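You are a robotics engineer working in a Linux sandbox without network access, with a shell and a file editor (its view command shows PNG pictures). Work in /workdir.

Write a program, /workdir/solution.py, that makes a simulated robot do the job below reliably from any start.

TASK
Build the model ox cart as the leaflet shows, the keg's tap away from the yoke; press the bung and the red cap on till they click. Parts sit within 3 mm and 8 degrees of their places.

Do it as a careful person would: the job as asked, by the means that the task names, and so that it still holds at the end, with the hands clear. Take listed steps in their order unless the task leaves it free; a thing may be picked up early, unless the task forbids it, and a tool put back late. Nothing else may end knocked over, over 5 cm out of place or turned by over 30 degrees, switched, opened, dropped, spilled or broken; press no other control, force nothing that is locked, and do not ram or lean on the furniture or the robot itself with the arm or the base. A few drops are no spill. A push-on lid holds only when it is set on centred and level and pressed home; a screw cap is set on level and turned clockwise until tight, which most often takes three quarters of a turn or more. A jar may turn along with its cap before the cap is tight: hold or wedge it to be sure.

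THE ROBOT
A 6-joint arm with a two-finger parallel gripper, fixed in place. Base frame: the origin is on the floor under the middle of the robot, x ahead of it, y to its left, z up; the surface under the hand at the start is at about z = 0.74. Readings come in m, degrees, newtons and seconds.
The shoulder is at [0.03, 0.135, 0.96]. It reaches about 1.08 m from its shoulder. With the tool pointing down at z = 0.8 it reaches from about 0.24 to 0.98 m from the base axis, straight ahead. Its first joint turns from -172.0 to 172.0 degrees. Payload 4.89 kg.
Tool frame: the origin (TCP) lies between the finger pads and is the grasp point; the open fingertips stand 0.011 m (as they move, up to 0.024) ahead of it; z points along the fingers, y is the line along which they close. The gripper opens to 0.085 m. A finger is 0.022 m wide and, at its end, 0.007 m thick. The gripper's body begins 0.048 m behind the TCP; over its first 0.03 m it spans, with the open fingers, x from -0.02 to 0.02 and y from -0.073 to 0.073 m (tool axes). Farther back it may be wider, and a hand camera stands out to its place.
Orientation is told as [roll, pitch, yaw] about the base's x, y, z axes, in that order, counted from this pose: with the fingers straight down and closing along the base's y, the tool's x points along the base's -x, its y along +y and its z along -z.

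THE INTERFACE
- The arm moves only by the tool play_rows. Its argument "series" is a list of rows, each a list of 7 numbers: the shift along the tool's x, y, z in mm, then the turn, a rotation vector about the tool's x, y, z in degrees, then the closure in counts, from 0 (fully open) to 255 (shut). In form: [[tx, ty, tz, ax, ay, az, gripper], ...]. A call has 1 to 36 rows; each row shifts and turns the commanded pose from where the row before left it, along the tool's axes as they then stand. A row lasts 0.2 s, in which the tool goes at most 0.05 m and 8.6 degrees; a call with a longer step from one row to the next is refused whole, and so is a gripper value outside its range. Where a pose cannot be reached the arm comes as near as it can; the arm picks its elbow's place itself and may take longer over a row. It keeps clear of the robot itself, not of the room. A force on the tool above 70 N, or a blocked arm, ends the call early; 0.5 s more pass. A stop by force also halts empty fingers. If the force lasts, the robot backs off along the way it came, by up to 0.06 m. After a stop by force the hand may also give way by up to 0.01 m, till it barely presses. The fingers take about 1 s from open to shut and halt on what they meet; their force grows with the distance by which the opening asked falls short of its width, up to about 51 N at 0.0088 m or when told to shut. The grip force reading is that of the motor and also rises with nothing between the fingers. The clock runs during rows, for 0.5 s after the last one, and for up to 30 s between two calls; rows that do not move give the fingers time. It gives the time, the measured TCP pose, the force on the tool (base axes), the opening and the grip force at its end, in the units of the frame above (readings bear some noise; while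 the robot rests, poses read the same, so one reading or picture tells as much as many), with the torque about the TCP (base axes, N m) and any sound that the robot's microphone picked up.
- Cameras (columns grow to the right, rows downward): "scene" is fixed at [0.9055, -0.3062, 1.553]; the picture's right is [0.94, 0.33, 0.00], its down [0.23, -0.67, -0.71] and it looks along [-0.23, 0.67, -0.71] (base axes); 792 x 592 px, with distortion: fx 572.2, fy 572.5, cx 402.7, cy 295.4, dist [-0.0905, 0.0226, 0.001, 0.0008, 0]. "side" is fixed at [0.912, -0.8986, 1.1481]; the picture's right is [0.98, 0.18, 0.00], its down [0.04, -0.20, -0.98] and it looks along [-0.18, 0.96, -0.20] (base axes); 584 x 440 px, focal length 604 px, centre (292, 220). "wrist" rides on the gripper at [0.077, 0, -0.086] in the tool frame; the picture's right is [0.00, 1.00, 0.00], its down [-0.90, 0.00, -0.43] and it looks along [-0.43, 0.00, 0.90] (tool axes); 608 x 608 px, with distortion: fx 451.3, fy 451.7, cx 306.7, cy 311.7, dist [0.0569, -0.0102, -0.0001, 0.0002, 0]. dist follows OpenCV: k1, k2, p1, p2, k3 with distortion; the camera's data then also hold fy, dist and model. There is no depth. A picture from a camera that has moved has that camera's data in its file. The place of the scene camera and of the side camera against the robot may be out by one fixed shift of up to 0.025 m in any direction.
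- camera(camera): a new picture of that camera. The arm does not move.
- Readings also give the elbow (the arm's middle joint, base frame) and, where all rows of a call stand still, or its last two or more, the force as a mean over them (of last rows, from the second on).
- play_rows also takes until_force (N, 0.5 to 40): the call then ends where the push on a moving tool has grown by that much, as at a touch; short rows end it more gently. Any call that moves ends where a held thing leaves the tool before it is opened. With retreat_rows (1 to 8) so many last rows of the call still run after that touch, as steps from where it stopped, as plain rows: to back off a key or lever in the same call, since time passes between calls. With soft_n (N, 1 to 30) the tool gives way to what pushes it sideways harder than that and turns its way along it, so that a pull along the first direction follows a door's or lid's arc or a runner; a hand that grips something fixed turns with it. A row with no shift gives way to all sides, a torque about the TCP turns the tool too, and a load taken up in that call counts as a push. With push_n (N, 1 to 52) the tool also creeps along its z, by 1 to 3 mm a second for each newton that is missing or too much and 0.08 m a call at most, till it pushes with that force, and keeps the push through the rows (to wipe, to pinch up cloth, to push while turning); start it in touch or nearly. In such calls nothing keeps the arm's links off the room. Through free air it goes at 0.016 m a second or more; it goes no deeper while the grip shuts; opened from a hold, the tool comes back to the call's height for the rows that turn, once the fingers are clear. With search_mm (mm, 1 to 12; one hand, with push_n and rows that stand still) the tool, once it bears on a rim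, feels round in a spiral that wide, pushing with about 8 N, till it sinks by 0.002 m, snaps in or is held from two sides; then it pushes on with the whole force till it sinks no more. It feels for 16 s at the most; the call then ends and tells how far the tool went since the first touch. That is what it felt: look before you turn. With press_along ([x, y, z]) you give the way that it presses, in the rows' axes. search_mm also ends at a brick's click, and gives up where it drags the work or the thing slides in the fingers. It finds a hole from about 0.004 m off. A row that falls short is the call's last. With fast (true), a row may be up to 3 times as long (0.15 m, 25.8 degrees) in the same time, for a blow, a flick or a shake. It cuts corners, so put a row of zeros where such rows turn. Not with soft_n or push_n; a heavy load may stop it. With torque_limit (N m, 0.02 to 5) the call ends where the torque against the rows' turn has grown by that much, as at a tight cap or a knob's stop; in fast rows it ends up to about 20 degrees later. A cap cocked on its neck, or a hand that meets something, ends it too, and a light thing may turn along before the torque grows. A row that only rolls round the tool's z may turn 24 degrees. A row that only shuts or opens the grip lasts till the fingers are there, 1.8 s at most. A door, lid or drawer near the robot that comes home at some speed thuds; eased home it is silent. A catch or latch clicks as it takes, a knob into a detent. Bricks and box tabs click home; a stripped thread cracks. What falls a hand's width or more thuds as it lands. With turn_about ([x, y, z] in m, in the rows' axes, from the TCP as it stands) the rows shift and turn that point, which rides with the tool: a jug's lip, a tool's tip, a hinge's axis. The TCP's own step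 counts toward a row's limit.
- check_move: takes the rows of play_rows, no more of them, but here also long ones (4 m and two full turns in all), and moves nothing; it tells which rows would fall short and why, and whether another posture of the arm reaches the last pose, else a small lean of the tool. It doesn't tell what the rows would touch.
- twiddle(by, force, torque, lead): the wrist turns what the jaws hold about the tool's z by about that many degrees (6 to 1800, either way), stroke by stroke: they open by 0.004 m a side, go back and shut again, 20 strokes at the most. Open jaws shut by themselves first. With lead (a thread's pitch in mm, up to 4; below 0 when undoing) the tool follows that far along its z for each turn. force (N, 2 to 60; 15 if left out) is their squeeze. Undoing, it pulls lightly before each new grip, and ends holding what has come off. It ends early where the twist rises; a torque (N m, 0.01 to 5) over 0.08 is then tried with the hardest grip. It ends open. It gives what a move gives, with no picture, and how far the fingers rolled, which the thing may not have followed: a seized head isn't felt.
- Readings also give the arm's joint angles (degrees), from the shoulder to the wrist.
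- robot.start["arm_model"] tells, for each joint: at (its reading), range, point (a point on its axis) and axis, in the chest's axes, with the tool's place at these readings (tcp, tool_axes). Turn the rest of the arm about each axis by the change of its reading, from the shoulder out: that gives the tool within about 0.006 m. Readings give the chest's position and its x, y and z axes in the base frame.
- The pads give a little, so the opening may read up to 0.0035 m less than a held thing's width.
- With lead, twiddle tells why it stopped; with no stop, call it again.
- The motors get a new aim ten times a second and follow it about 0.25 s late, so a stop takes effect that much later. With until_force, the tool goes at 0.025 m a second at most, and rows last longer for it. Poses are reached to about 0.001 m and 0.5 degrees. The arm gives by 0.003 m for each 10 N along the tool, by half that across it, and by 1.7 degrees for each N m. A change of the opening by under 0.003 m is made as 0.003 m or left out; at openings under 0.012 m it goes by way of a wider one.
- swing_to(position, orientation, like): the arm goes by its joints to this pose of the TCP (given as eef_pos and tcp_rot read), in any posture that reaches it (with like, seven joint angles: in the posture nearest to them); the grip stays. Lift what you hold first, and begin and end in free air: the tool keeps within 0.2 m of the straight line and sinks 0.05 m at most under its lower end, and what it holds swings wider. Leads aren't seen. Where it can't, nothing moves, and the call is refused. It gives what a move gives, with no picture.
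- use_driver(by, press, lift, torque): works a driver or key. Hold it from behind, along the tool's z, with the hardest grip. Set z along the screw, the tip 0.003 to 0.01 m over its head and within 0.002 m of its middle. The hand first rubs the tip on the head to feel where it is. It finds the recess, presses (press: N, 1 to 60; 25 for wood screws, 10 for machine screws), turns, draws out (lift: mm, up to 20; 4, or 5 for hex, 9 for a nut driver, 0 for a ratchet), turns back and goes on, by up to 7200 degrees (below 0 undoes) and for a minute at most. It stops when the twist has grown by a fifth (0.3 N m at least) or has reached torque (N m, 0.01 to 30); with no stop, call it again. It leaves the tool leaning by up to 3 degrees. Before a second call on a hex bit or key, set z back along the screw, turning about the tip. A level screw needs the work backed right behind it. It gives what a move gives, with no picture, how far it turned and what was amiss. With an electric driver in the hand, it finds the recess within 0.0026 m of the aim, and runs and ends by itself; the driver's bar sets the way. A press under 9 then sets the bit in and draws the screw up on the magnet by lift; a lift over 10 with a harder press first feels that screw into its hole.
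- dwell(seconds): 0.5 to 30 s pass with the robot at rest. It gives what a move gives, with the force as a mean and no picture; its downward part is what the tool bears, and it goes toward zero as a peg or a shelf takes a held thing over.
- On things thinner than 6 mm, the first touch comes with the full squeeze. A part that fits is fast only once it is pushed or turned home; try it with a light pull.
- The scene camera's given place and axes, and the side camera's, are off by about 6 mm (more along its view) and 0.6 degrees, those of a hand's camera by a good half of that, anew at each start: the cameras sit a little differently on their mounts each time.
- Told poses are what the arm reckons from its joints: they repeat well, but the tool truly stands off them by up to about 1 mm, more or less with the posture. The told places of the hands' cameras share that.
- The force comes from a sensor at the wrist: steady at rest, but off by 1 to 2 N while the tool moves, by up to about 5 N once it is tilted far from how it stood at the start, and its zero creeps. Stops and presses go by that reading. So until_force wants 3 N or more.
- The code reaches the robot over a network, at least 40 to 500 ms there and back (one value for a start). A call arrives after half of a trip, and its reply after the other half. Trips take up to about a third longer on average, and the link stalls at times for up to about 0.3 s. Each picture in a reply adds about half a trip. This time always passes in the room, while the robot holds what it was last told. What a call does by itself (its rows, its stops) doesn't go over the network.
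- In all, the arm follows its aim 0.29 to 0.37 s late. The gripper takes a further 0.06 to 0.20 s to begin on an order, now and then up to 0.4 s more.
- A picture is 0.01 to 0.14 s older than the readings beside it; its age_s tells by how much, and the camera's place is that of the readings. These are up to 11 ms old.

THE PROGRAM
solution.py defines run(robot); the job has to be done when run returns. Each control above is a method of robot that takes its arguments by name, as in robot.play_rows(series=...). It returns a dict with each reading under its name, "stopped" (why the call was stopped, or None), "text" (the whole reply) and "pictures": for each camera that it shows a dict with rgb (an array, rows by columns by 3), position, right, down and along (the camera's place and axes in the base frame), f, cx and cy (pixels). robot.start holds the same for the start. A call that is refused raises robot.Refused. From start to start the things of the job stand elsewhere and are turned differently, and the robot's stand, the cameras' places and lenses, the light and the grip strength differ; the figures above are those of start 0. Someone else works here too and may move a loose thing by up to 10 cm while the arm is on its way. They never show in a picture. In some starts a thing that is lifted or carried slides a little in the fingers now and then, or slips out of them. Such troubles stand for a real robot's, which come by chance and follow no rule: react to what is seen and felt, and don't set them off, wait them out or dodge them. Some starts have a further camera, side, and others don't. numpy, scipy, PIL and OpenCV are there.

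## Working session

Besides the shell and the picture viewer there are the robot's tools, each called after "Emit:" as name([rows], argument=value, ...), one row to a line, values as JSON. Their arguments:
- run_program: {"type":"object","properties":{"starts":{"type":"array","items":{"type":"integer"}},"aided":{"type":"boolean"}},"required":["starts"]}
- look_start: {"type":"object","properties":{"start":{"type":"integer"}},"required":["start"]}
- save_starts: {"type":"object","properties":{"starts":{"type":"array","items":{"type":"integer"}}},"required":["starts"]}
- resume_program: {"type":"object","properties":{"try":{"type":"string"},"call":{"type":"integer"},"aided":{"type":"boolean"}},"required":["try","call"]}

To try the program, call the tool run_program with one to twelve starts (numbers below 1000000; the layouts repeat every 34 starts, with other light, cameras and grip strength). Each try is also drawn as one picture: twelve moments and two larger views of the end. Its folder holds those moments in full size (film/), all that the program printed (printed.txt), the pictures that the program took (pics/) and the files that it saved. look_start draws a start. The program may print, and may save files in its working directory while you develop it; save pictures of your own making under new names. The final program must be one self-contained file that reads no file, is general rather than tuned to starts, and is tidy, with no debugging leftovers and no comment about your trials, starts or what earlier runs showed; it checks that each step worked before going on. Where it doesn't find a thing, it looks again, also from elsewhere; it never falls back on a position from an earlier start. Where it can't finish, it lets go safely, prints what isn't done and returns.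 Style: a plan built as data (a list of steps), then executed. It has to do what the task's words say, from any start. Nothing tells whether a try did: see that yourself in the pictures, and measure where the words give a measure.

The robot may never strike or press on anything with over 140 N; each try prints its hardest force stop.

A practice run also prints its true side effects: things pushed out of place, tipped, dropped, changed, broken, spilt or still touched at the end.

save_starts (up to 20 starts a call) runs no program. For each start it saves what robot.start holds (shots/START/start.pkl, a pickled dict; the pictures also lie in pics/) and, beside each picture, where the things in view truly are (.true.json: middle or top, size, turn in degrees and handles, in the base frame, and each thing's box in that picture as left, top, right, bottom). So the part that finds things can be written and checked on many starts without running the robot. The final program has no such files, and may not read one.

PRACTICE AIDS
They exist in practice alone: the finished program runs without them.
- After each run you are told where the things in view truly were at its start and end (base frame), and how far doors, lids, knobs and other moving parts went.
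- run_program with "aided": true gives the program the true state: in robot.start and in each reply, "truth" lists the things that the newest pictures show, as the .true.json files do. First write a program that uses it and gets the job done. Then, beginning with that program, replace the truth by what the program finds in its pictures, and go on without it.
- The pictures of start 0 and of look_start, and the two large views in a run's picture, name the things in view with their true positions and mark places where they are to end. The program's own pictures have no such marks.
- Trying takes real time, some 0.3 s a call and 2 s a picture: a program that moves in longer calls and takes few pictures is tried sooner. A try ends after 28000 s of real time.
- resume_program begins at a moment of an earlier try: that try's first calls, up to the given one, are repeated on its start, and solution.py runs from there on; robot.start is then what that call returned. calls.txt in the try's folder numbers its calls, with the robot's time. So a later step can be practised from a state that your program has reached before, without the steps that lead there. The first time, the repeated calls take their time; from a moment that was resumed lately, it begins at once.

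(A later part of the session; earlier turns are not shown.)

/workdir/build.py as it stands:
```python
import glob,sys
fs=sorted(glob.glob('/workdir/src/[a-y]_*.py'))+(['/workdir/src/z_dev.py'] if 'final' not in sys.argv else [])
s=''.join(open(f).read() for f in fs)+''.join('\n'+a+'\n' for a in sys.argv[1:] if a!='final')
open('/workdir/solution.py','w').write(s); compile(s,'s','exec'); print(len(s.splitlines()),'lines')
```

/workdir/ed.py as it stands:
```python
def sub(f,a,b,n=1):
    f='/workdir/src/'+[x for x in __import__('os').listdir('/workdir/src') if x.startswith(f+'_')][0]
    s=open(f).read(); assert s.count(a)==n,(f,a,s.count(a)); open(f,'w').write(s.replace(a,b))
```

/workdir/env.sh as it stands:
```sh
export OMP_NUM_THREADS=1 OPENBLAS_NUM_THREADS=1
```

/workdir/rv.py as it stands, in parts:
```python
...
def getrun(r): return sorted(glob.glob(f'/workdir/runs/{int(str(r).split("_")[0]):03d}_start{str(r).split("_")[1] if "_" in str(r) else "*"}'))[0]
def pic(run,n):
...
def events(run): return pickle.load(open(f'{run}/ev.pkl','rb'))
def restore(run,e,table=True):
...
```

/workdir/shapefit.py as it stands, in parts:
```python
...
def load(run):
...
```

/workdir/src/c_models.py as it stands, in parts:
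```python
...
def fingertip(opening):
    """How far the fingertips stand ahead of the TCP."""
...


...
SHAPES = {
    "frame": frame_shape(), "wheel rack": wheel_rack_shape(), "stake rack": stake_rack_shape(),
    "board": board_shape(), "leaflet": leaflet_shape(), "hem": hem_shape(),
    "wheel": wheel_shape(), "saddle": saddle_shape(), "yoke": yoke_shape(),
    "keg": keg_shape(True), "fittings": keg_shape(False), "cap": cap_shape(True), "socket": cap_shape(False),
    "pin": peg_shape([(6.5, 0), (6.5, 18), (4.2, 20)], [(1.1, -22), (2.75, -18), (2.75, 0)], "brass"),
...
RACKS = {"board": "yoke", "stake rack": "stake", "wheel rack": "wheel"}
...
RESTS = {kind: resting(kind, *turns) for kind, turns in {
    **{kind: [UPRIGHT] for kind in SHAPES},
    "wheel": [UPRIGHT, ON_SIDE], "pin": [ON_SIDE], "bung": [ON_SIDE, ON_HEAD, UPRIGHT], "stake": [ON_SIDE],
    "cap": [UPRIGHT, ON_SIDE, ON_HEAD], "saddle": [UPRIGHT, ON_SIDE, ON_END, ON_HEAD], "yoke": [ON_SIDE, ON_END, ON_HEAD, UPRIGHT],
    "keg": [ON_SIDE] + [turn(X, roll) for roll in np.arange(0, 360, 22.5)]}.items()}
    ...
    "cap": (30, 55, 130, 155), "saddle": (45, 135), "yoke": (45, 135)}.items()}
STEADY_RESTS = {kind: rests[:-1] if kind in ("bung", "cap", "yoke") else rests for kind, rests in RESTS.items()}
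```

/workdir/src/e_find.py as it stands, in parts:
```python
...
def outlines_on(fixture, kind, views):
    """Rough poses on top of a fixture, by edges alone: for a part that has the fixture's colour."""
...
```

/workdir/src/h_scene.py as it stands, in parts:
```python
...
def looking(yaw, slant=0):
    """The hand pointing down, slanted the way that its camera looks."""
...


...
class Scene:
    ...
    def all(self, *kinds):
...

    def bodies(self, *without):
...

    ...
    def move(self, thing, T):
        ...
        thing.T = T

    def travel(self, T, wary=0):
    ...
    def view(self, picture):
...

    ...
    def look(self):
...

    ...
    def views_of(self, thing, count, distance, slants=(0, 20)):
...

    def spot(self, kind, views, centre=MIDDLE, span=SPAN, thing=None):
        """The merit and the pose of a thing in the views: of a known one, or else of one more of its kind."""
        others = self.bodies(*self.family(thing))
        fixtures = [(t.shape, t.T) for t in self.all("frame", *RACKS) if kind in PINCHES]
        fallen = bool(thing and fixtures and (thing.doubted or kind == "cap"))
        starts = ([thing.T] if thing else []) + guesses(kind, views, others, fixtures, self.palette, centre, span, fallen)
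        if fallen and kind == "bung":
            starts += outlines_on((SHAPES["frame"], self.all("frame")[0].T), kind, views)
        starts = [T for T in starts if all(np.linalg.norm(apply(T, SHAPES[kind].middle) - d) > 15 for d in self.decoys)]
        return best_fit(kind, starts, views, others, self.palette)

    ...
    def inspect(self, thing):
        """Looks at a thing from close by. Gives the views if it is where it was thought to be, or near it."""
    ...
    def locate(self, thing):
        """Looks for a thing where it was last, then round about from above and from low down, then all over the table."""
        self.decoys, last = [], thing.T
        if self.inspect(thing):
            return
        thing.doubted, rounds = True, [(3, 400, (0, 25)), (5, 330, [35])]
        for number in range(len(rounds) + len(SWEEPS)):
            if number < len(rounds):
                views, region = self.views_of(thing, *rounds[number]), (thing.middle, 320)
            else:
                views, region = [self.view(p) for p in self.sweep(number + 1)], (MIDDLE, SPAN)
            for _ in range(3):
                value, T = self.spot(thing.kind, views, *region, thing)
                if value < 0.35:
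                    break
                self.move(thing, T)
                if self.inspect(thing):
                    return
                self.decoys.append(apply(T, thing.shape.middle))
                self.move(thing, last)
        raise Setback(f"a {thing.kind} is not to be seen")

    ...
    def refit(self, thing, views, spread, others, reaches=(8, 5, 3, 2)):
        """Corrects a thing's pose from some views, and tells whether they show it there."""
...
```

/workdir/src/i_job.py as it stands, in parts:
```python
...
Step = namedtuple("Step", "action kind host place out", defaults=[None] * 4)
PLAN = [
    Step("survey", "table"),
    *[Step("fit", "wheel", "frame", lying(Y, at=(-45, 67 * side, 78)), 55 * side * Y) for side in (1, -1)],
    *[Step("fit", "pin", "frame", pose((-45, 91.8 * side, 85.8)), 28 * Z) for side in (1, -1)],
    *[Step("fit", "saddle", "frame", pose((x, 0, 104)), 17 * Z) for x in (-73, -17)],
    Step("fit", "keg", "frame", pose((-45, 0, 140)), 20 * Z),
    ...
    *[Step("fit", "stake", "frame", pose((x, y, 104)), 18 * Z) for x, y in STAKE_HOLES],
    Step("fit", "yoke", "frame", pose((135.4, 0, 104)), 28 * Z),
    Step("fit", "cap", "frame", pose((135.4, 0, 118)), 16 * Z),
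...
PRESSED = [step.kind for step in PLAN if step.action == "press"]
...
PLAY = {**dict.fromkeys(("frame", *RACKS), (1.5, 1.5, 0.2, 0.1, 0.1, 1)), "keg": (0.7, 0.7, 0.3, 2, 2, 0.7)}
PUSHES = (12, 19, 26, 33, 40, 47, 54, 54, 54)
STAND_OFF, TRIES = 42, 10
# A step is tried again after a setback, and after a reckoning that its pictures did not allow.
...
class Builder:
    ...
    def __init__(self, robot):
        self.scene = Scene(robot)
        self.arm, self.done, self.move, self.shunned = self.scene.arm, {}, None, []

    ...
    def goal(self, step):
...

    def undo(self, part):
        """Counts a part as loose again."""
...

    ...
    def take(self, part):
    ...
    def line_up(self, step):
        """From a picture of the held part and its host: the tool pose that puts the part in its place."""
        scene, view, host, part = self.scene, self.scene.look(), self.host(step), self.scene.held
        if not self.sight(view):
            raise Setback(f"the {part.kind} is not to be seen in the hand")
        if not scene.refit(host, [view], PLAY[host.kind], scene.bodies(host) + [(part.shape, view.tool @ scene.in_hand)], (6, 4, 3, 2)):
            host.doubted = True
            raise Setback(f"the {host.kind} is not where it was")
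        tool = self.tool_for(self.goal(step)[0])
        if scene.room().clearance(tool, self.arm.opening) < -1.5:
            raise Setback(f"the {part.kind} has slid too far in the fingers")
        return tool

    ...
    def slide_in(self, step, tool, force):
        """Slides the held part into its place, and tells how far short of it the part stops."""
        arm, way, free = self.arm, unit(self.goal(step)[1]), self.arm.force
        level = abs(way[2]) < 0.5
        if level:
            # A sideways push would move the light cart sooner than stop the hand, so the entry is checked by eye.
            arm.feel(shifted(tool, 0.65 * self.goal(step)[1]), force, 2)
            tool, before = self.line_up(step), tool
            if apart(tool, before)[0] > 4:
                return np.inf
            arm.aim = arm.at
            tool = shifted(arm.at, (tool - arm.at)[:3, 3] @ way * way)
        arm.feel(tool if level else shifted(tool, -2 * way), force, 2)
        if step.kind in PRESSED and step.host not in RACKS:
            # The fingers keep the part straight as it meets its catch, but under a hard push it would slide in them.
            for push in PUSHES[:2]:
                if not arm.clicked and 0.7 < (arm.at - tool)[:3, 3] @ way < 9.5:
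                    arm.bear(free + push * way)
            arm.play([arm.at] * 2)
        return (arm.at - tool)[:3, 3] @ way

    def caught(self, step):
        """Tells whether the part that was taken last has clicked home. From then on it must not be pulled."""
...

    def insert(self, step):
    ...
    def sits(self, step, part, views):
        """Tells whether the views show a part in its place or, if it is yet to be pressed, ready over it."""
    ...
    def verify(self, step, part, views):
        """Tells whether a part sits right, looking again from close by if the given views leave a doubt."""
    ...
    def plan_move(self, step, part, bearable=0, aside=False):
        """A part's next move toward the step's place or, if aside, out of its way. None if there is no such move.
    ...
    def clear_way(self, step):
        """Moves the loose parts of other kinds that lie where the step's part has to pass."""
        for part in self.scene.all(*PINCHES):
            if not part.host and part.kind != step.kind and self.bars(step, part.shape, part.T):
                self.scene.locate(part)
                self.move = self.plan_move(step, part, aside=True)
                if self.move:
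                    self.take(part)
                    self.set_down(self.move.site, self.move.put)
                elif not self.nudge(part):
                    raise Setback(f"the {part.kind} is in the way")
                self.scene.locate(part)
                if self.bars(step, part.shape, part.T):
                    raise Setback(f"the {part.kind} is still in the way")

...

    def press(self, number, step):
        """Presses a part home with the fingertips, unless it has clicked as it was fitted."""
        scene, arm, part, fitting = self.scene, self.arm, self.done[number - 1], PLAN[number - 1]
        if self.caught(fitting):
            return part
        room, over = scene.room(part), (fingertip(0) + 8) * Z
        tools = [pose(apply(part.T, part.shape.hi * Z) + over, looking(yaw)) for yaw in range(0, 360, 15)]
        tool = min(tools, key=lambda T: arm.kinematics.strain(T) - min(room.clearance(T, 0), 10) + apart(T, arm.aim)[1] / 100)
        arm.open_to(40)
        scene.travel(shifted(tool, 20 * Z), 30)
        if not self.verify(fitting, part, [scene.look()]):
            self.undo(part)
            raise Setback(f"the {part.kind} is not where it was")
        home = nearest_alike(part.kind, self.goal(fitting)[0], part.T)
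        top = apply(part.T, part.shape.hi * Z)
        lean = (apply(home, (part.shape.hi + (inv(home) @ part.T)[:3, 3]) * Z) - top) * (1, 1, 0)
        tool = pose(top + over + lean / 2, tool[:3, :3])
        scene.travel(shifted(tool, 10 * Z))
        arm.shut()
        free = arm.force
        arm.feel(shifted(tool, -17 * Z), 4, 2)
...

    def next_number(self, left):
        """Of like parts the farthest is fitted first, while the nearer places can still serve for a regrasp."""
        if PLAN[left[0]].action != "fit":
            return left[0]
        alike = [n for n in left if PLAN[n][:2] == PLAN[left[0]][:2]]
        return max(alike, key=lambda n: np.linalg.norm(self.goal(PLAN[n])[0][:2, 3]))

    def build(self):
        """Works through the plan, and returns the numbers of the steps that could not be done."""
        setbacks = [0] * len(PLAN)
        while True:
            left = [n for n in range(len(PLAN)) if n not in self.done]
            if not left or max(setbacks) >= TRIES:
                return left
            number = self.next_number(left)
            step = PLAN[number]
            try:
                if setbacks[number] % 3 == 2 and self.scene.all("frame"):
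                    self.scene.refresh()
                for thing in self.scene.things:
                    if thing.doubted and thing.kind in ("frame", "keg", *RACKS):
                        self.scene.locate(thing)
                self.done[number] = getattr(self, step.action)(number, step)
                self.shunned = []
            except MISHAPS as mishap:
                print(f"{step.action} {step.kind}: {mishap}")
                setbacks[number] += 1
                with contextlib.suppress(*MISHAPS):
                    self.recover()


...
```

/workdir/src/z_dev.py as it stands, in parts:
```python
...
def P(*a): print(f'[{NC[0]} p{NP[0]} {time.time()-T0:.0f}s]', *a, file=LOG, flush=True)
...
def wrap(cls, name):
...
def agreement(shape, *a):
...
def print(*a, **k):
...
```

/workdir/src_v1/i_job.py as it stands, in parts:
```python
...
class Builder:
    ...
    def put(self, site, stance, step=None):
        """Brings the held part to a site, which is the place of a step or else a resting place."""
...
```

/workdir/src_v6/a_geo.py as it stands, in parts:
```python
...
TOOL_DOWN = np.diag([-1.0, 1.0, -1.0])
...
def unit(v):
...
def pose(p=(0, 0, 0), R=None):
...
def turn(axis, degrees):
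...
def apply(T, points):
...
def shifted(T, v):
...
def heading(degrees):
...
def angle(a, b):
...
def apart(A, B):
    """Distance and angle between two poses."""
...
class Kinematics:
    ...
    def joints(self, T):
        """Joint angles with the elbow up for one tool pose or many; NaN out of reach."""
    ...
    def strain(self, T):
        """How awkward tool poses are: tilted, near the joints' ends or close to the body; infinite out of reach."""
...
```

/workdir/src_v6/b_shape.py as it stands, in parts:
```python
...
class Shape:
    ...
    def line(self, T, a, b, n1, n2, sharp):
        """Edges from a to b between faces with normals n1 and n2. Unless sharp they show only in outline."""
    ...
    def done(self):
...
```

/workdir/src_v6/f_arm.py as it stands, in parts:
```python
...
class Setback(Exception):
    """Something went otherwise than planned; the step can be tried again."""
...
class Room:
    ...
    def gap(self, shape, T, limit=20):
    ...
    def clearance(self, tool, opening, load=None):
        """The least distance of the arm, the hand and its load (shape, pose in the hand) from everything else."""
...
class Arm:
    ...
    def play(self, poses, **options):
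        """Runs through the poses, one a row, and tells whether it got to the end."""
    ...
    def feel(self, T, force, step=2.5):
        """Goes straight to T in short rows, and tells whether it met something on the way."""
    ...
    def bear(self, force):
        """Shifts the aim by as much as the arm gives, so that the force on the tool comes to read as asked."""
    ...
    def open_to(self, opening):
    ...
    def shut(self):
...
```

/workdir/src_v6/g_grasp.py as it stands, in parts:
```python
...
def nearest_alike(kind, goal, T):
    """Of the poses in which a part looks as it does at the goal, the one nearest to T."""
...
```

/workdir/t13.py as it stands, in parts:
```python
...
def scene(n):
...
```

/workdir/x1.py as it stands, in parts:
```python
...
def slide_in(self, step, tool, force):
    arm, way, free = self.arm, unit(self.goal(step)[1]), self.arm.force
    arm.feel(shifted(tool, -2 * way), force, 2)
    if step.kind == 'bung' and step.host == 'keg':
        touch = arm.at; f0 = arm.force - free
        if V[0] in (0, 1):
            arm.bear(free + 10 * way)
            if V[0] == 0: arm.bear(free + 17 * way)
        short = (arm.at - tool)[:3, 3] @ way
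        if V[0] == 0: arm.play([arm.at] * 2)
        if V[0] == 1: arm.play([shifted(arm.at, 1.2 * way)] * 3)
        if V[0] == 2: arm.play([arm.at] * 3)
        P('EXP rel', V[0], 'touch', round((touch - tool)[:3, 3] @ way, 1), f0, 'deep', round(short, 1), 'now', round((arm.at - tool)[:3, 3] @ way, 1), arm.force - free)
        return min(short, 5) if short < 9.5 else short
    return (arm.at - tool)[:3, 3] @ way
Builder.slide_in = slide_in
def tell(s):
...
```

View /workdir/runs/024_start32/film/11_1273s.png

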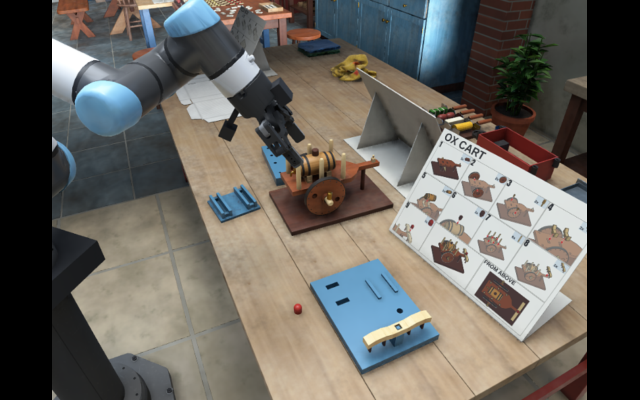

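```bash
cd /workdir; . ./env.sh; sed -n 1,153p src/a_geo.py | sed -n '/^class Kinematics/,$p'; cat t17.py | head -30; cat fake.py | head -30; ls shots | tr '\n' ' '
```

```text
class Kinematics:
    UPPER, FORE, SIDE, WRIST, TOOL = 425.0, 392.0, 134.0, 100.0, 242.0
    LOW = np.array([-165, -90, 12, 20, 28, -173])
    HIGH = np.array([165, 105, 155, 240, 143, 173])

    def __init__(self, start):
        self.base = 1000 * (np.array(start["chest position"]) + start["arm_model"]["point"][0])

    def joints(self, T):
        """Joint angles with the elbow up for one tool pose or many; NaN out of reach."""
        z = T[..., :3, 2]
        c = T[..., :3, 3] - self.TOOL * z - self.base
        r = np.hypot(c[..., 0], c[..., 1])
        q1 = np.arctan2(c[..., 1], c[..., 0]) - np.arcsin(self.SIDE / np.maximum(r, self.SIDE))
        e = np.cos(q1)[..., None] * X + np.sin(q1)[..., None] * Y
        pitch = np.arctan2(-dot(z, e), -z[..., 2])
        w = np.cos(pitch)[..., None] * e - np.sin(pitch)[..., None] * Z
        u = c - self.WRIST * w
        k = (dot(u, e) ** 2 + u[..., 2] ** 2 - self.UPPER ** 2 - self.FORE ** 2) / (2 * self.UPPER * self.FORE)
        q3 = np.arccos(k.clip(-1, 1))
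        q2 = np.arctan2(dot(u, e), u[..., 2]) - np.arctan2(self.FORE * np.sin(q3), self.UPPER + self.FORE * k)
        q5 = np.arccos((z[..., 1] * e[..., 0] - z[..., 0] * e[..., 1]).clip(-1, 1))
        q6 = np.arctan2(dot(w, T[..., :3, 1]), -dot(w, T[..., :3, 0]))
        q = np.degrees(np.stack([q1, q2, q3, q2 + q3 - pitch, q5, q6], -1))
        fine = np.all((q > self.LOW) & (q < self.HIGH), -1) & (r > self.SIDE + 60)
        return np.where(fine[..., None], q, np.nan)

    def strain(self, T):
        """How awkward tool poses are: tilted, near the joints' ends or close to the body; infinite out of reach."""
        q = self.joints(T)
        spare = np.minimum(q - self.LOW, self.HIGH - q) / (10, 10, 25, 10, 10, 10)
        tilt = np.degrees(np.arccos((-T[..., 2, 2]).clip(-1, 1)))
        cramped = np.maximum(370 - np.linalg.norm(T[..., :2, 3] - self.TOOL * T[..., :2, 2], axis=-1), 0)
        strain = (tilt / 28) ** 2 + 4 * (np.maximum(1 - spare, 0) ** 2).sum(-1) + (cramped / 35) ** 2
        return np.nan_to_num(strain, nan=np.inf, posinf=np.inf)

    def links(self, q):
        """Tool pose, and the places of the elbow and the three wrist joints."""
        q1, q2, q3, q4, q5, q6 = np.radians(q)
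        e, n = np.array([np.cos(q1), np.sin(q1), 0]), np.array([-np.sin(q1), np.cos(q1), 0])
        pitch = q2 + q3 - q4
        elbow = self.base + self.UPPER * (np.sin(q2) * e + np.cos(q2) * Z)
        first = elbow + self.FORE * (np.sin(q2 + q3) * e + np.cos(q2 + q3) * Z)
        w = np.cos(pitch) * e - np.sin(pitch) * Z
        z = np.sin(q5) * (-np.sin(pitch) * e - np.cos(pitch) * Z) + np.cos(q5) * n
        x = -np.cos(q6) * w - np.sin(q6) * np.cross(z, w)
        second = first + self.SIDE * n
        third = second + self.WRIST * w
        return pose(third + self.TOOL * z, np.c_[x, np.cross(z, x), z]), np.array([elbow, first, second, third])


def told_pose(reply):
    R = Rotation.from_euler("xyz", reply["tcp_rot"], degrees=True).as_matrix() @ TOOL_DOWN
    return pose(1000 * np.array(reply["eef_pos"]), R)
from rv import *
def scenes():
    out=[]
    for run in sorted(glob.glob('/workdir/runs/01[0-2]_start*')):
        if os.path.exists(run+'/pal.pkl') and os.path.getsize(run+'/ev.pkl'):
            e=[e for e in events(run) if e['tag']=='survey'][0]; out.append((run[14:],e['things']))
    for n in (2,13): out.append((f'old{n}',pickle.load(open(f'v/scene{n}.pkl','rb'))))
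    return out
def build(L):
    b=Builder(Fake(0)); sc=b.scene; sc.things=[Thing(k,T) for k,T,h in L]
    for t,(k,T,h) in zip(sc.things,L): t.host=sc.things[h] if h is not None else None
    sc.laid_out=sc.bodies()
    return b,sc
def feasible(room,kind,T):
    s=Site(room,kind,T); G,_,c=grasps(kind); tot=c+s.least
    for n in np.argsort(tot):
        if not np.isfinite(tot[n]): break
        st=s.stance(n,G[n].pinch.width)
        if st: return G[n].cost+st.cost
if __name__=='__main__':
    rng=np.random.default_rng(0); stat={}; fails=[]
    for name,L in scenes():
        b,sc=build(L)
        for t in sc.things:
            if t.kind not in sys.argv[2:] or t.T[2,3]<700: continue
            room=sc.room(t); low=apply(t.T,t.shape.corners)[:,2].min()
            T=shifted(t.T,max(0,TABLE-low)*Z); c=feasible(room,t.kind,T)
            if c is None or c>9: print(name,t.kind,t.middle.round(),c)
            k=0
            while k<int(sys.argv[1]):
from dev import *
import time
class Fake:
    """kinematic stand-in for the robot, for offline tests"""
    def __init__(s,n):
        s.start=pickle.load(open(f'/workdir/shots/{n}/start.pkl','rb')); s.T=told_pose(s.start); s.w=.0851; s.rows=0; s.calls=0
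    def play_rows(s,series,**kw):
        for r in series:
            assert np.linalg.norm(r[:3])<=50 and np.linalg.norm(r[3:6])<=8.6,r
            s.T=s.T@pose(r[:3],from_rotvec(r[3:6])); s.w=(85.3-.3355*r[6])/1000; s.rows+=1
        s.calls+=1
        return dict(eef_pos=list(s.T[:3,3]/1000),tcp_rot=list(Rotation.from_matrix(s.T[:3,:3]@TOOL_DOWN).as_euler('xyz',degrees=True)),gripper_width=s.w,contact_force=[0,0,0],stopped=None,text='')
GT=pickle.load(open('/workdir/v/gt.pkl','rb')); MO=pickle.load(open('/workdir/v/mounts.pkl','rb'))
def sym(k,A,B):
    d=np.linalg.norm(apply(A,SHAPES[k].middle)-apply(B,SHAPES[k].middle)); i={'keg':0}.get(k,2)
    a=angle(A[:3,i],B[:3,i]); a=min(a,180-a) if k=='wheel' else a
    if k in('frame','board','stake rack','wheel rack','saddle','yoke','keg'):
        b=angle(A[:3,1],B[:3,1]); a=max(a,min(b,180-b) if k in('wheel rack','saddle','yoke') else b)
    return d,a
0 1 10 11 12 13 14 15 16 17 18 19 2 20 21 22 23 24 25 26 27 28 29 3 30 31 32 33 34 35 36 37 38 39 4 5 6 7 8 9 
```

```bash
cd /workdir; . ./env.sh; cat > t58.py <<'E'
from rv import *
st=pickle.load(open('shots/32/start.pkl','rb')); K=Kinematics(st); print(K.base); print({k:(np.round(v,4).tolist()) for k,v in st['arm_model'].items() if k in('range','at','point')})
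for z in (800,826,830,850,870,900):
    out=[]
    for tilt in (0,2,4,6):
        r=900
        while np.isfinite(K.joints(pose(r*heading(41)+z*Z,looking(41,tilt)))[0]) : r+=1
        r2=900
        while np.isfinite(K.joints(pose(r2*heading(41)+z*Z,looking(41,-tilt)))[0]) : r2+=1
        out.append((r,r2))
    print(z,out)
K.LOW=np.array([-165,-90,0.5,20,28,-173])
for z in (800,826,830,850,870,900):
    r=900
    while np.isfinite(K.joints(pose(r*heading(41)+z*Z,looking(41)))[0]) : r+=1
    print(z,r)
# sideways tilt
K.LOW=Kinematics.LOW
for z in (830,870):
  for a in (-30,-15,0,15,30):
    r=900
    while np.isfinite(K.joints(pose(r*heading(41)+z*Z,turn(heading(41),a)@looking(41)))[0]) : r+=1
    print(z,a,r,end='; ')
print()
for n in range(34):
    st=pickle.load(open(f'shots/{n}/start.pkl','rb')); tr=json.load(open(glob.glob(f'shots/{n}/pics/*scene.true.json')[0]))
    tr=tr if isinstance(tr,list) else list(tr.values())[0]
    f=[t for t in tr if t['name']=='cart frame'][0]; p=1000*np.array(f['centre'])+135.4*heading(f['yaw']); b=Kinematics(st).base
    print(n,round(np.linalg.norm((p-b)[:2])),round(b[2]),end='; ')
E
python t58.py
```

```text
[ 60.    0.  959.9]
{'at': [-12.29, -0.1, 0.0, 102.27, 102.14, 90.01, -12.32], 'range': [[-170.0, 170.0], [-95.0, 112.0], [0.0, 0.0], [2.0, 164.0], [-66.0, 273.0], [-170.0, 170.0], [-175.0, 175.0]], 'point': [[0.06, 0.0, 0.0], [0.0894, 0.1348, 0.0], [0.0894, 0.1348, 0.0], [0.0608, 0.007, 0.425], [0.4352, -0.0746, 0.3423], [0.4622, 0.0495, 0.3423], [0.5599, 0.0282, 0.2423]]}
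800 [(963, 963), (972, 954), (981, 945), (989, 936)]
826 [(960, 960), (969, 951), (978, 942), (986, 933)]
830 [(960, 960), (968, 951), (977, 942), (986, 932)]
850 [(957, 957), (966, 948), (974, 938), (983, 929)]
870 [(953, 953), (962, 944), (971, 935), (980, 925)]
900 [(947, 947), (956, 938), (965, 928), (974, 919)]
800 968
826 965
830 964
850 961
870 958
900 951
830 -30 950; 830 -15 956; 830 0 960; 830 15 961; 830 30 958; 870 -30 945; 870 -15 950; 870 0 953; 870 15 954; 870 30 953; Traceback (most recent call last):
  File "/workdir/t58.py", line 28, in <module>
    f=[t for t in tr if t['name']=='cart frame'][0]; p=1000*np.array(f['centre'])+135.4*heading(f['yaw']); b=Kinematics(st).base
                  ^^
TypeError: 'float' object is not iterable
```

```bash
cd /workdir; . ./env.sh; cat > t58.py <<'E'
from rv import *
for n in range(40):
    st=pickle.load(open(f'shots/{n}/start.pkl','rb')); tr=json.load(open(glob.glob(f'shots/{n}/pics/*scene.true.json')[0]))
    tr=tr if isinstance(tr,list) else [v for v in tr.values() if isinstance(v,list) and v and isinstance(v[0],dict)][0]
    f=[t for t in tr if t['name']=='cart frame'][0]; p=1000*np.array(f['centre'])+135.4*heading(f['yaw']); b=Kinematics(st).base
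    print(n,round(np.linalg.norm((p-b)[:2])),b.round().astype(int).tolist(),end='; ')
E
python t58.py; grep -h "" runs/024_start66/calls.txt | head -3; python - <<'E'
import pickle
h=pickle.load(open('/workdir/v/layouts.pkl','rb')); print(sorted(h), h[0][0])
E
grep -l layouts.pkl *.py
```

```text
0 790 [60, 0, 960]; 1 718 [60, 0, 960]; 2 691 [60, 0, 960]; 3 565 [60, 0, 960]; 4 705 [60, 0, 960]; 5 701 [60, 0, 960]; 6 510 [60, 0, 960]; 7 670 [60, 0, 960]; 8 749 [60, 0, 960]; 9 634 [60, 0, 960]; 10 516 [60, 0, 960]; 11 467 [60, 0, 960]; 12 693 [60, 0, 960]; 13 574 [60, 0, 960]; 14 443 [60, 0, 960]; 15 721 [60, 0, 960]; 16 683 [60, 0, 960]; 17 727 [60, 0, 960]; 18 890 [60, 0, 960]; 19 507 [60, 0, 960]; 20 647 [60, 0, 960]; 21 802 [60, 0, 960]; 22 588 [60, 0, 960]; 23 758 [60, 0, 960]; 24 768 [60, 0, 960]; 25 739 [60, 0, 960]; 26 611 [60, 0, 960]; 27 752 [60, 0, 960]; 28 585 [60, 0, 960]; 29 662 [60, 0, 960]; 30 567 [60, 0, 960]; 31 760 [60, 0, 960]; 32 920 [60, 0, 960]; 33 714 [60, 0, 960]; 34 791 [60, 0, 960]; 35 718 [60, 0, 960]; 36 691 [60, 0, 960]; 37 565 [60, 0, 960]; 38 705 [60, 0, 960]; 39 701 [60, 0, 960]; 1 4.0 s play_rows
2 4.9 s play_rows
3 5.0 s camera
[0, 1, 2, 3, 4, 5, 6, 7, 8, 9, 10, 11, 12, 13, 14, 15, 16, 17, 18, 19, 20, 21, 22, 23, 24, 25, 26, 29] 016_start0
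t41.py
t44.py
t46.py
t47.py
```

Emit:
save_starts(starts=[66,100,134,168])

```text
shots/66: start.pkl, pics/000_scene.true.json, pics/000_wrist.true.json, pics/000_side.true.json
shots/100: start.pkl, pics/000_scene.true.json, pics/000_wrist.true.json, pics/000_side.true.json
shots/134: start.pkl, pics/000_scene.true.json, pics/000_wrist.true.json, pics/000_side.true.json
shots/168: start.pkl, pics/000_scene.true.json, pics/000_wrist.true.json, pics/000_side.true.json
```

```bash
cd /workdir; . ./env.sh; cp -r src src_v7; cat > /tmp/e.py <<'E'
import sys; sys.path.insert(0,'/workdir')
from ed import sub
sub('i','''        if step.kind in PRESSED and step.host not in RACKS:
            # The fingers keep the part straight as it meets its catch, but under a hard push it would slide in them.
            for push in PUSHES[:2]:
                if not arm.clicked and 0.7 < (arm.at - tool)[:3, 3] @ way < 9.5:
                    arm.bear(free + push * way)
            arm.play([arm.at] * 2)
        return (arm.at - tool)[:3, 3] @ way
''','''        touch, short = arm.at, (arm.at - tool)[:3, 3] @ way
        if step.kind in PRESSED and step.host not in RACKS and 0.7 < short < 9.5:
            # The fingers keep the part straight as it meets its catch, but under a hard push it would slide in them.
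            for push in PUSHES[:2]:
                if not arm.clicked:
                    arm.bear(free + push * way)
            short = (arm.at - tool)[:3, 3] @ way
            # A catch that has not taken is a spring, which would throw the part if it were let go under load.
            arm.play([arm.at if arm.clicked else shifted(touch, 1.3 * way)] * 3)
        return short
''')
sub('i','''        if not scene.refit(host, [view], PLAY[host.kind], scene.bodies(host) + [(part.shape, view.tool @ scene.in_hand)], (6, 4, 3, 2)):
            host.doubted = True
''','''        others = scene.bodies(host) + [(part.shape, view.tool @ scene.in_hand)]
        seen = scene.refit(host, [view], PLAY[host.kind], others, (6, 4, 3, 2))
        if seen and host.kind == "keg":
            share, count = agreement(SHAPES["fittings"], host.T, [view], others)
            seen = count * (0.55 - share) < 5
        if not seen:
            host.doubted = True
''')
sub('i','''                for thing in self.scene.things:
                    if thing.doubted and thing.kind in ("frame", "keg", *RACKS):
                        self.scene.locate(thing)
''','''                self.settle_doubts()
''')
sub('i','''    def next_number(self, left):''','''    def settle_doubts(self):
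        """Looks for the hosts that may have been moved. A keg that has been, counts as loose again."""
        fitted = {part: PLAN[n] for n, part in self.done.items() if PLAN[n].action == "fit"}
        for host in self.scene.all("frame", "keg", *RACKS):
            if host.doubted:
                views = self.scene.locate(host)
                if host in fitted and not self.verify(fitted[host], host, views):
                    self.undo(host)
                    raise Setback(f"the {host.kind} is out of place")

    def next_number(self, left):''')
sub('h','''        if self.inspect(thing):
            return
        thing.doubted''','''        if close := self.inspect(thing):
            return close
        thing.doubted''')
sub('h','''                if self.inspect(thing):
                    return
''','''                if close := self.inspect(thing):
                    return close
''')
sub('h','"""Looks for a thing where it was last, then round about from above and from low down, then all over the table."""',
 '"""Looks for a thing where it was last, then round about, then all over the table. Gives close views of it."""')
sub('i','''                scene.locate(part)
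            self.move = self.plan_move(step, part, 13''','''                views = scene.locate(part)
                # A part that its catch has half taken would lift its host if it were pulled.
                if step.kind in PRESSED and apart(part.T, self.goal(step)[0])[0] < 12 and self.sits(step, part, views):
                    part.host = self.host(step)
                    return part
            self.move = self.plan_move(step, part, 13''')
sub('i','''        arm.open_to(40)
        scene.travel(shifted(tool, 20 * Z), 30)
        if not self.verify(fitting, part, [scene.look()]):
            self.undo(part)
''','''        views = scene.views_of(part, 2, 190)
        arm.open_to(40)
        scene.travel(shifted(tool, 20 * Z), 30)
        if not self.verify(fitting, part, views + [scene.look()]):
            self.host(fitting).doubted = True
            self.undo(part)
''')
sub('i','''        arm.play([arm.at] * 2)
        arm.line(shifted(arm.at, 60 * Z))
        arm.open_to(40)
        if not (self.caught(fitting) or self.verify(fitting, part, [scene.look()]) and apart(part.T, home)[0] < 2):
            raise Setback(f"the {part.kind} did not click")
''','''        arm.play([arm.at] * 2)
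        arm.feel(shifted(arm.at, 8 * Z), 40, 1)
        arm.line(shifted(arm.at, 30 * Z))
        if not arm.clicked and not (self.verify(fitting, part, scene.views_of(part, 3, 190)) and apart(part.T, home)[0] < 2):
            self.host(fitting).doubted = True
            raise Setback(f"the {part.kind} did not click")
''')
sub('h','''            starts += outlines_on((SHAPES["frame"], self.all("frame")[0].T), kind, views)
''','''            starts += outlines_on((SHAPES["frame"], self.all("frame")[0].T), kind, views)
            starts += [keg.T @ U for keg in self.all("keg") if keg.host for U in AT_BUNG_HOLE]
''')
sub('c','''STEADY_RESTS =''','''AT_BUNG_HOLE = [pose(37 * Z)] + [pose(28.5 * Z + 13 * heading(yaw), turn(Z, yaw)) @ RESTS["bung"][0] for yaw in (0, 180)]
STEADY_RESTS =''')
sub('i','''    Step("fit", "yoke",''','''    Step("bring_near", "pole", "frame", pose((135.4, 0, 104)), Z),
    Step("fit", "yoke",''')
sub('i','''    def press(self, number, step):''','''    def bring_near(self, number, step):
        """Slides the cart a little way by its pole, if the step's place is too far out for an upright hand."""
        scene, arm, frame = self.scene, self.arm, self.host(step)
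        away = (self.goal(step)[0][:3, 3] - arm.kinematics.base) * (1, 1, 0)
        if np.linalg.norm(away) < UPRIGHT_REACH or self.slid:
            return
        room, far = scene.room(frame), min(np.linalg.norm(away) - UPRIGHT_REACH + 10, 38)
        shift = max((-far * turn(Z, yaw) @ unit(away) for yaw in (0, 12, -12, 25, -25)),
                    key=lambda shift: room.gap(frame.shape, shifted(frame.T, shift + 3 * Z), 5))
        grips = [pose((105, 0, 94), turn(Z, yaw) @ TOOL_DOWN @ turn(Y, tilt)) @ pose(-fingertip(17) * Z)
                 for yaw in (0, 180) for tilt in (0, 15, -15)]
        grip = min(grips, key=lambda T: arm.kinematics.strain(shifted(frame.T @ T, STAND_OFF * Z))
                   - min(scene.room().clearance(frame.T @ T, 32), 3))
        arm.open_to(32)
        scene.travel(shifted(frame.T @ grip, STAND_OFF * Z), 40)
        if not scene.refit(frame, [scene.look()], PLAY["frame"], scene.bodies(frame)) or arm.feel(frame.T @ grip, 8):
            frame.doubted = True
            raise Setback("the frame is not where it was")
        arm.shut()
        start, self.slid = arm.at, True
        arm.feel(shifted(arm.aim, shift), 30, 1.5)
        arm.play([arm.at] * 2)
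        scene.move(frame, shifted(frame.T, (arm.at - start)[:3, 3] * (1, 1, 0)))
        arm.open_to(32)
        arm.feel(shifted(arm.aim, STAND_OFF * Z), 15, 5)
        scene.locate(frame)

    def press(self, number, step):''')
sub('i','self.arm, self.done, self.move, self.shunned = self.scene.arm, {}, None, []','self.arm, self.done, self.move, self.shunned, self.slid = self.scene.arm, {}, None, [], False')
sub('i','STAND_OFF, TRIES = 42, 10','STAND_OFF, UPRIGHT_REACH, TRIES = 42, 894, 10')
E
python /tmp/e.py; python build.py
cat > t59.py <<'E'
from rv import *
run=getrun('25_3'); E=events(run); e=[e for e in E if e['tag']=='spot' and e['pic']>=111][0]; print(e['pic'],e['n'])
for e in [e for e in E if e['tag']=='spot' and 110<=e['pic']<=116]:
    b,sc=restore(run,e); th=sc.all('bung')[0]; th.doubted=True
    views=[sc.view(pic(run,i)) for i in range(e['pic']-e['n']+1,e['pic']+1)]
    v,T=sc.spot('bung',views,th.middle,125,th); print(e['pic'],v,apply(T,th.shape.middle),T[:3,2])
th.T=T; th.host=None; sc.arm.aim=pose((600,400,1080),looking(35)); mv=b.plan_move([s for s in PLAN if s.kind=='bung'][0],th,13); print(mv and (mv.cost,mv.site.step))
E
python t59.py
cat > t60.py <<'E'
from rv import *
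have=pickle.load(open('v/layouts.pkl','rb'))
for run in sorted(glob.glob('/workdir/runs/02[2-4]_start*')):
    n=int(run.split('start')[1])%34
    if n not in have: have[n]=(run[14:],[e for e in events(run) if e['tag']=='survey'][0]['things'])
pickle.dump(have,open('v/layouts.pkl','wb')); print(len(have))
E
python t60.py
```

```text
2380 lines
111 2
111 0.8350586384941231 [507.23 578.76 917.83] [-0.72 -0.69  0.01]
113 0.8292983655620666 [507.35 578.69 917.87] [-0.72 -0.69 -0.  ]
116 0.9063686365590377 [507.31 578.71 917.4 ] [-0.72 -0.69  0.  ]
(np.float64(9.416117786234029), Step(action='fit', kind='bung', host='keg', place=array([[ 1. ,  0. ,  0. ,  0. ],
       [ 0. ,  1. ,  0. ,  0. ],
       [ 0. ,  0. ,  1. , 28.5],
       [ 0. ,  0. ,  0. ,  1. ]]), out=array([ 0.,  0., 16.])))
34
```

```bash
cd /workdir; . ./env.sh; cat > x1.py <<'E'
PLAN[:] = [s for s in PLAN if s.kind in ('table', 'saddle', 'keg', 'bung')]
TRIES = 1
@wrap(Builder, 'slide_in')
def _(old, s, step, tool, force):
    free = s.arm.force; r = old(s, step, tool, force)
    if step.kind == 'bung': P('EXP rel short', round(r, 1), 'now', round((s.arm.at - tool)[2, 3], 1), s.arm.force - free)
    return r
def tell(s):
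    tr = s.arm.robot.truth; k = [t for t in tr if t['name'] == 'little keg']; b = [t for t in tr if t['name'] == 'bung']
    P('EXP   truth', 'tilt', round(angle(s.move.put.tool[:3, 2], -Z)), [(np.round(1000 * np.array(t['centre']), 1).tolist(), t.get('tilt', 0)) for t in b], [t.get('tilt', 0) for t in k])
@wrap(Builder, 'fit')
def _(old, s, number, step):
    part = old(s, number, step)
    if step.kind != 'bung': return part
    tell(s); mv = s.move
    for i in range(10):
        if s.arm.clicked: break
        s.move = mv._replace(take=mv.put, origin=mv.site); part.host = None; part.T = shifted(nearest_alike('bung', s.goal(step)[0], part.T), 9 * Z)
        s.take(part); s.insert(step); v = s.scene.look(); tell(s)
        if not s.verify(step, part, [v]): raise Setback('lost')
    part.host = s.host(step)
    return part
E
python build.py "$(cat x1.py)"
```

```text
2403 lines
```

Emit:
run_program(starts=[27,3,64,28], aided=true)

```text
start 27: the program ran to its end; ended at 663 s after 339 calls; force stops 0; side effects: none; picture: runs/027_start27/film.png
truly, at the start (base frame, m): cart frame middle [0.528, 0.417, 0.803], turned 17.0 degrees; cart wheel middle [0.258, 0.528, 0.805], turned -52.0 degrees; linchpin middle [0.152, 0.598, 0.746], turned 130.0 degrees; cart wheel middle [0.318, 0.575, 0.805], turned -52.0 degrees; linchpin middle [0.346, 0.696, 0.746], turned 18.0 degrees; stake middle [0.378, 0.871, 0.799], turned -57.0 degrees; stake middle [0.405, 0.829, 0.799], turned -57.0 degrees; stake middle [0.432, 0.787, 0.799], turned -57.0 degrees; stake middle [0.336, 0.844, 0.799], turned -57.0 degrees; stake middle [0.363, 0.802, 0.799], turned -57.0 degrees; stake middle [0.39, 0.76, 0.799], turned -57.0 degrees; keg saddle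 middle [0.604, 0.127, 0.756], turned -2.0 degrees; keg saddle middle [0.848, 0.048, 0.756], turned 156.0 degrees; little keg middle [0.798, 0.305, 0.787], turned -45.0 degrees; yoke middle [0.866, 0.166, 0.788], turned -45.0 degrees; bung middle [0.917, 0.277, 0.749], turned 80.0 degrees
truly, at the end (base frame, m): cart frame middle [0.528, 0.417, 0.803], turned 17.0 degrees; cart wheel middle [0.258, 0.528, 0.805], turned -52.0 degrees; linchpin middle [0.152, 0.598, 0.746], turned 130.0 degrees; cart wheel middle [0.318, 0.575, 0.805], turned -52.0 degrees; linchpin middle [0.346, 0.696, 0.746], turned 18.0 degrees; stake middle [0.378, 0.871, 0.799], turned -57.0 degrees; stake middle [0.405, 0.829, 0.799], turned -57.0 degrees; stake middle [0.432, 0.787, 0.799], turned -57.0 degrees; stake middle [0.336, 0.844, 0.799], turned -57.0 degrees; stake middle [0.363, 0.802, 0.799], turned -57.0 degrees; stake middle [0.39, 0.76, 0.799], turned -57.0 degrees; keg saddle middle [0.513, 0.412, 0.849], turned 17.0 degrees; keg saddle middle [0.459, 0.395, 0.849], turned 17.0 degrees; little keg middle [0.475, 0.399, 0.88], turned 17.0 degrees; yoke middle [0.866, 0.166, 0.788], turned -45.0 degrees; bung middle [0.487, 0.403, 0.913], turned 94.0 degrees
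The ox cart is built.

start 3: the program ran to its end; ended at 323 s after 113 calls; force stops 0; side effects: none; picture: runs/027_start3/film.png
truly, at the start (base frame, m): cart frame middle [0.485, 0.555, 0.803], turned -134.0 degrees; cart wheel middle [0.221, 0.608, 0.805], turned -38.0 degrees; linchpin middle [0.109, 0.723, 0.746], turned -27.0 degrees; cart wheel middle [0.268, 0.668, 0.805], turned -38.0 degrees; linchpin middle [0.35, 0.937, 0.746], turned 83.0 degrees; stake middle [0.294, 0.878, 0.799], turned -44.0 degrees; stake middle [0.33, 0.844, 0.799], turned -44.0 degrees; stake middle [0.366, 0.809, 0.799], turned -44.0 degrees; stake middle [0.26, 0.842, 0.799], turned -44.0 degrees; stake middle [0.296, 0.808, 0.799], turned -44.0 degrees; stake middle [0.332, 0.773, 0.799], turned -44.0 degrees; keg saddle middle [0.553, 0.262, 0.756], turned 173.0 degrees; keg saddle middle [0.819, 0.148, 0.756], turned -67.0 degrees; little keg middle [0.705, 0.206, 0.768], turned 158.0 degrees; yoke middle [0.831, 0.272, 0.788], turned -45.0 degrees; bung middle [0.793, 0.479, 0.749], turned -18.0 degrees
truly, at the end (base frame, m): cart frame middle [0.485, 0.555, 0.803], turned -134.0 degrees; cart wheel middle [0.221, 0.608, 0.805], turned -38.0 degrees; linchpin middle [0.109, 0.723, 0.746], turned -27.0 degrees; cart wheel middle [0.268, 0.668, 0.805], turned -38.0 degrees; linchpin middle [0.35, 0.937, 0.746], turned 83.0 degrees; stake middle [0.294, 0.878, 0.799], turned -44.0 degrees; stake middle [0.33, 0.844, 0.799], turned -44.0 degrees; stake middle [0.366, 0.809, 0.799], turned -44.0 degrees; stake middle [0.26, 0.842, 0.799], turned -44.0 degrees; stake middle [0.296, 0.808, 0.799], turned -44.0 degrees; stake middle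 [0.332, 0.773, 0.799], turned -44.0 degrees; keg saddle middle [0.535, 0.608, 0.849], turned -134.0 degrees; keg saddle middle [0.497, 0.567, 0.849], turned -134.0 degrees; little keg middle [0.525, 0.596, 0.88], turned -134.0 degrees; yoke middle [0.831, 0.272, 0.788], turned -45.0 degrees; bung middle [0.828, 0.429, 0.749], turned -114.0 degrees
fit bung: the bung is not where it was
Not done: fit bung, press bung

start 64: the program ran to its end; ended at 733 s after 342 calls; force stops 0; side effects: none; picture: runs/027_start64/film.png
truly, at the start (base frame, m): cart frame middle [0.504, 0.402, 0.803], turned 152.0 degrees; cart wheel middle [0.22, 0.543, 0.805], turned -59.0 degrees; linchpin middle [0.615, 0.589, 0.746], turned -45.0 degrees; cart wheel middle [0.285, 0.582, 0.805], turned -59.0 degrees; linchpin middle [0.658, 0.63, 0.746], turned -165.0 degrees; stake middle [0.325, 0.785, 0.799], turned -49.0 degrees; stake middle [0.358, 0.748, 0.799], turned -49.0 degrees; stake middle [0.392, 0.71, 0.799], turned -49.0 degrees; stake middle [0.288, 0.752, 0.799], turned -49.0 degrees; stake middle [0.321, 0.715, 0.799], turned -49.0 degrees; stake middle [0.354, 0.677, 0.799], turned -49.0 degrees; keg saddle middle [0.898, 0.106, 0.756], turned 9.0 degrees; keg saddle middle [0.883, 0.275, 0.756], turned -141.0 degrees; little keg middle [0.762, 0.27, 0.787], turned -45.0 degrees; yoke middle [0.831, 0.131, 0.788], turned -45.0 degrees; bung middle [0.92, 0.196, 0.749], turned -48.0 degrees
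truly, at the end (base frame, m): cart frame middle [0.504, 0.402, 0.803], turned 152.0 degrees; cart wheel middle [0.22, 0.543, 0.805], turned -59.0 degrees; linchpin middle [0.615, 0.589, 0.746], turned -45.0 degrees; cart wheel middle [0.285, 0.582, 0.805], turned -59.0 degrees; linchpin middle [0.658, 0.63, 0.746], turned -165.0 degrees; stake middle [0.325, 0.785, 0.799], turned -49.0 degrees; stake middle [0.358, 0.748, 0.799], turned -49.0 degrees; stake middle [0.392, 0.71, 0.799], turned -49.0 degrees; stake middle [0.288, 0.752, 0.799], turned -49.0 degrees; stake middle [0.321, 0.715, 0.799], turned -49.0 degrees; stake middle [0.354, 0.677, 0.799], turned -49.0 degrees; keg saddle middle [0.52, 0.394, 0.849], turned 152.0 degrees; keg saddle middle [0.569, 0.368, 0.849], turned 152.0 degrees; little keg middle [0.557, 0.376, 0.88], turned 152.0 degrees; yoke middle [0.831, 0.131, 0.788], turned -45.0 degrees; bung middle [0.546, 0.381, 0.913], turned -107.0 degrees
The ox cart is built.

start 28: the program ran to its end; ended at 668 s after 339 calls; force stops 0; side effects: none; picture: runs/027_start28/film.png
truly, at the start (base frame, m): cart frame middle [0.488, 0.372, 0.803], turned -48.0 degrees; cart wheel middle [0.192, 0.508, 0.805], turned -74.0 degrees; linchpin middle [0.256, 0.379, 0.746], turned -160.0 degrees; cart wheel middle [0.265, 0.529, 0.805], turned -74.0 degrees; linchpin middle [0.392, 0.212, 0.746], turned 106.0 degrees; stake middle [0.413, 0.781, 0.799], turned -52.0 degrees; stake middle [0.443, 0.741, 0.799], turned -52.0 degrees; stake middle [0.474, 0.702, 0.799], turned -52.0 degrees; stake middle [0.373, 0.75, 0.799], turned -52.0 degrees; stake middle [0.404, 0.711, 0.799], turned -52.0 degrees; stake middle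 [0.434, 0.671, 0.799], turned -52.0 degrees; keg saddle middle [0.819, 0.001, 0.756], turned 179.0 degrees; keg saddle middle [0.62, 0.117, 0.756], turned 59.0 degrees; little keg middle [0.656, 0.187, 0.786], turned -55.0 degrees; yoke middle [0.795, 0.095, 0.788], turned -45.0 degrees; bung middle [0.82, 0.232, 0.749], turned 174.0 degrees
truly, at the end (base frame, m): cart frame middle [0.488, 0.372, 0.803], turned -48.0 degrees; cart wheel middle [0.192, 0.508, 0.805], turned -74.0 degrees; linchpin middle [0.256, 0.379, 0.746], turned -160.0 degrees; cart wheel middle [0.265, 0.529, 0.805], turned -74.0 degrees; linchpin middle [0.392, 0.212, 0.746], turned 106.0 degrees; stake middle [0.413, 0.781, 0.799], turned -52.0 degrees; stake middle [0.443, 0.741, 0.799], turned -52.0 degrees; stake middle [0.474, 0.702, 0.799], turned -52.0 degrees; stake middle [0.373, 0.75, 0.799], turned -52.0 degrees; stake middle [0.404, 0.711, 0.799], turned -52.0 degrees; stake middle [0.434, 0.671, 0.799], turned -52.0 degrees; keg saddle middle [0.44, 0.427, 0.849], turned 132.0 degrees; keg saddle middle [0.478, 0.385, 0.849], turned 132.0 degrees; little keg middle [0.451, 0.415, 0.88], turned -48.0 degrees; yoke middle [0.795, 0.095, 0.788], turned -45.0 degrees; bung middle [0.459, 0.406, 0.913], turned -124.0 degrees
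The ox cart is built.
```

```bash
cd /workdir; . ./env.sh; for s in 27 3 64 28; do echo == $s; grep "EXP\|PRINT\|TEXT" runs/026_start$s/log.txt | sed 's/array(//g; s/  */ /g; s/\[ /[/g; s/ p[0-9]* [0-9]*s\]/]/; s/EXP //' | cut -c1-90 | paste - - | head -16; done; python score.py 26
```

```text
== 27
== 3
== 64
== 28grep: runs/026_start27/log.txt: No such file or directory
grep: runs/026_start3/log.txt: No such file or directory
grep: runs/026_start64/log.txt: No such file or directory
grep: runs/026_start28/log.txt: No such file or directory
```

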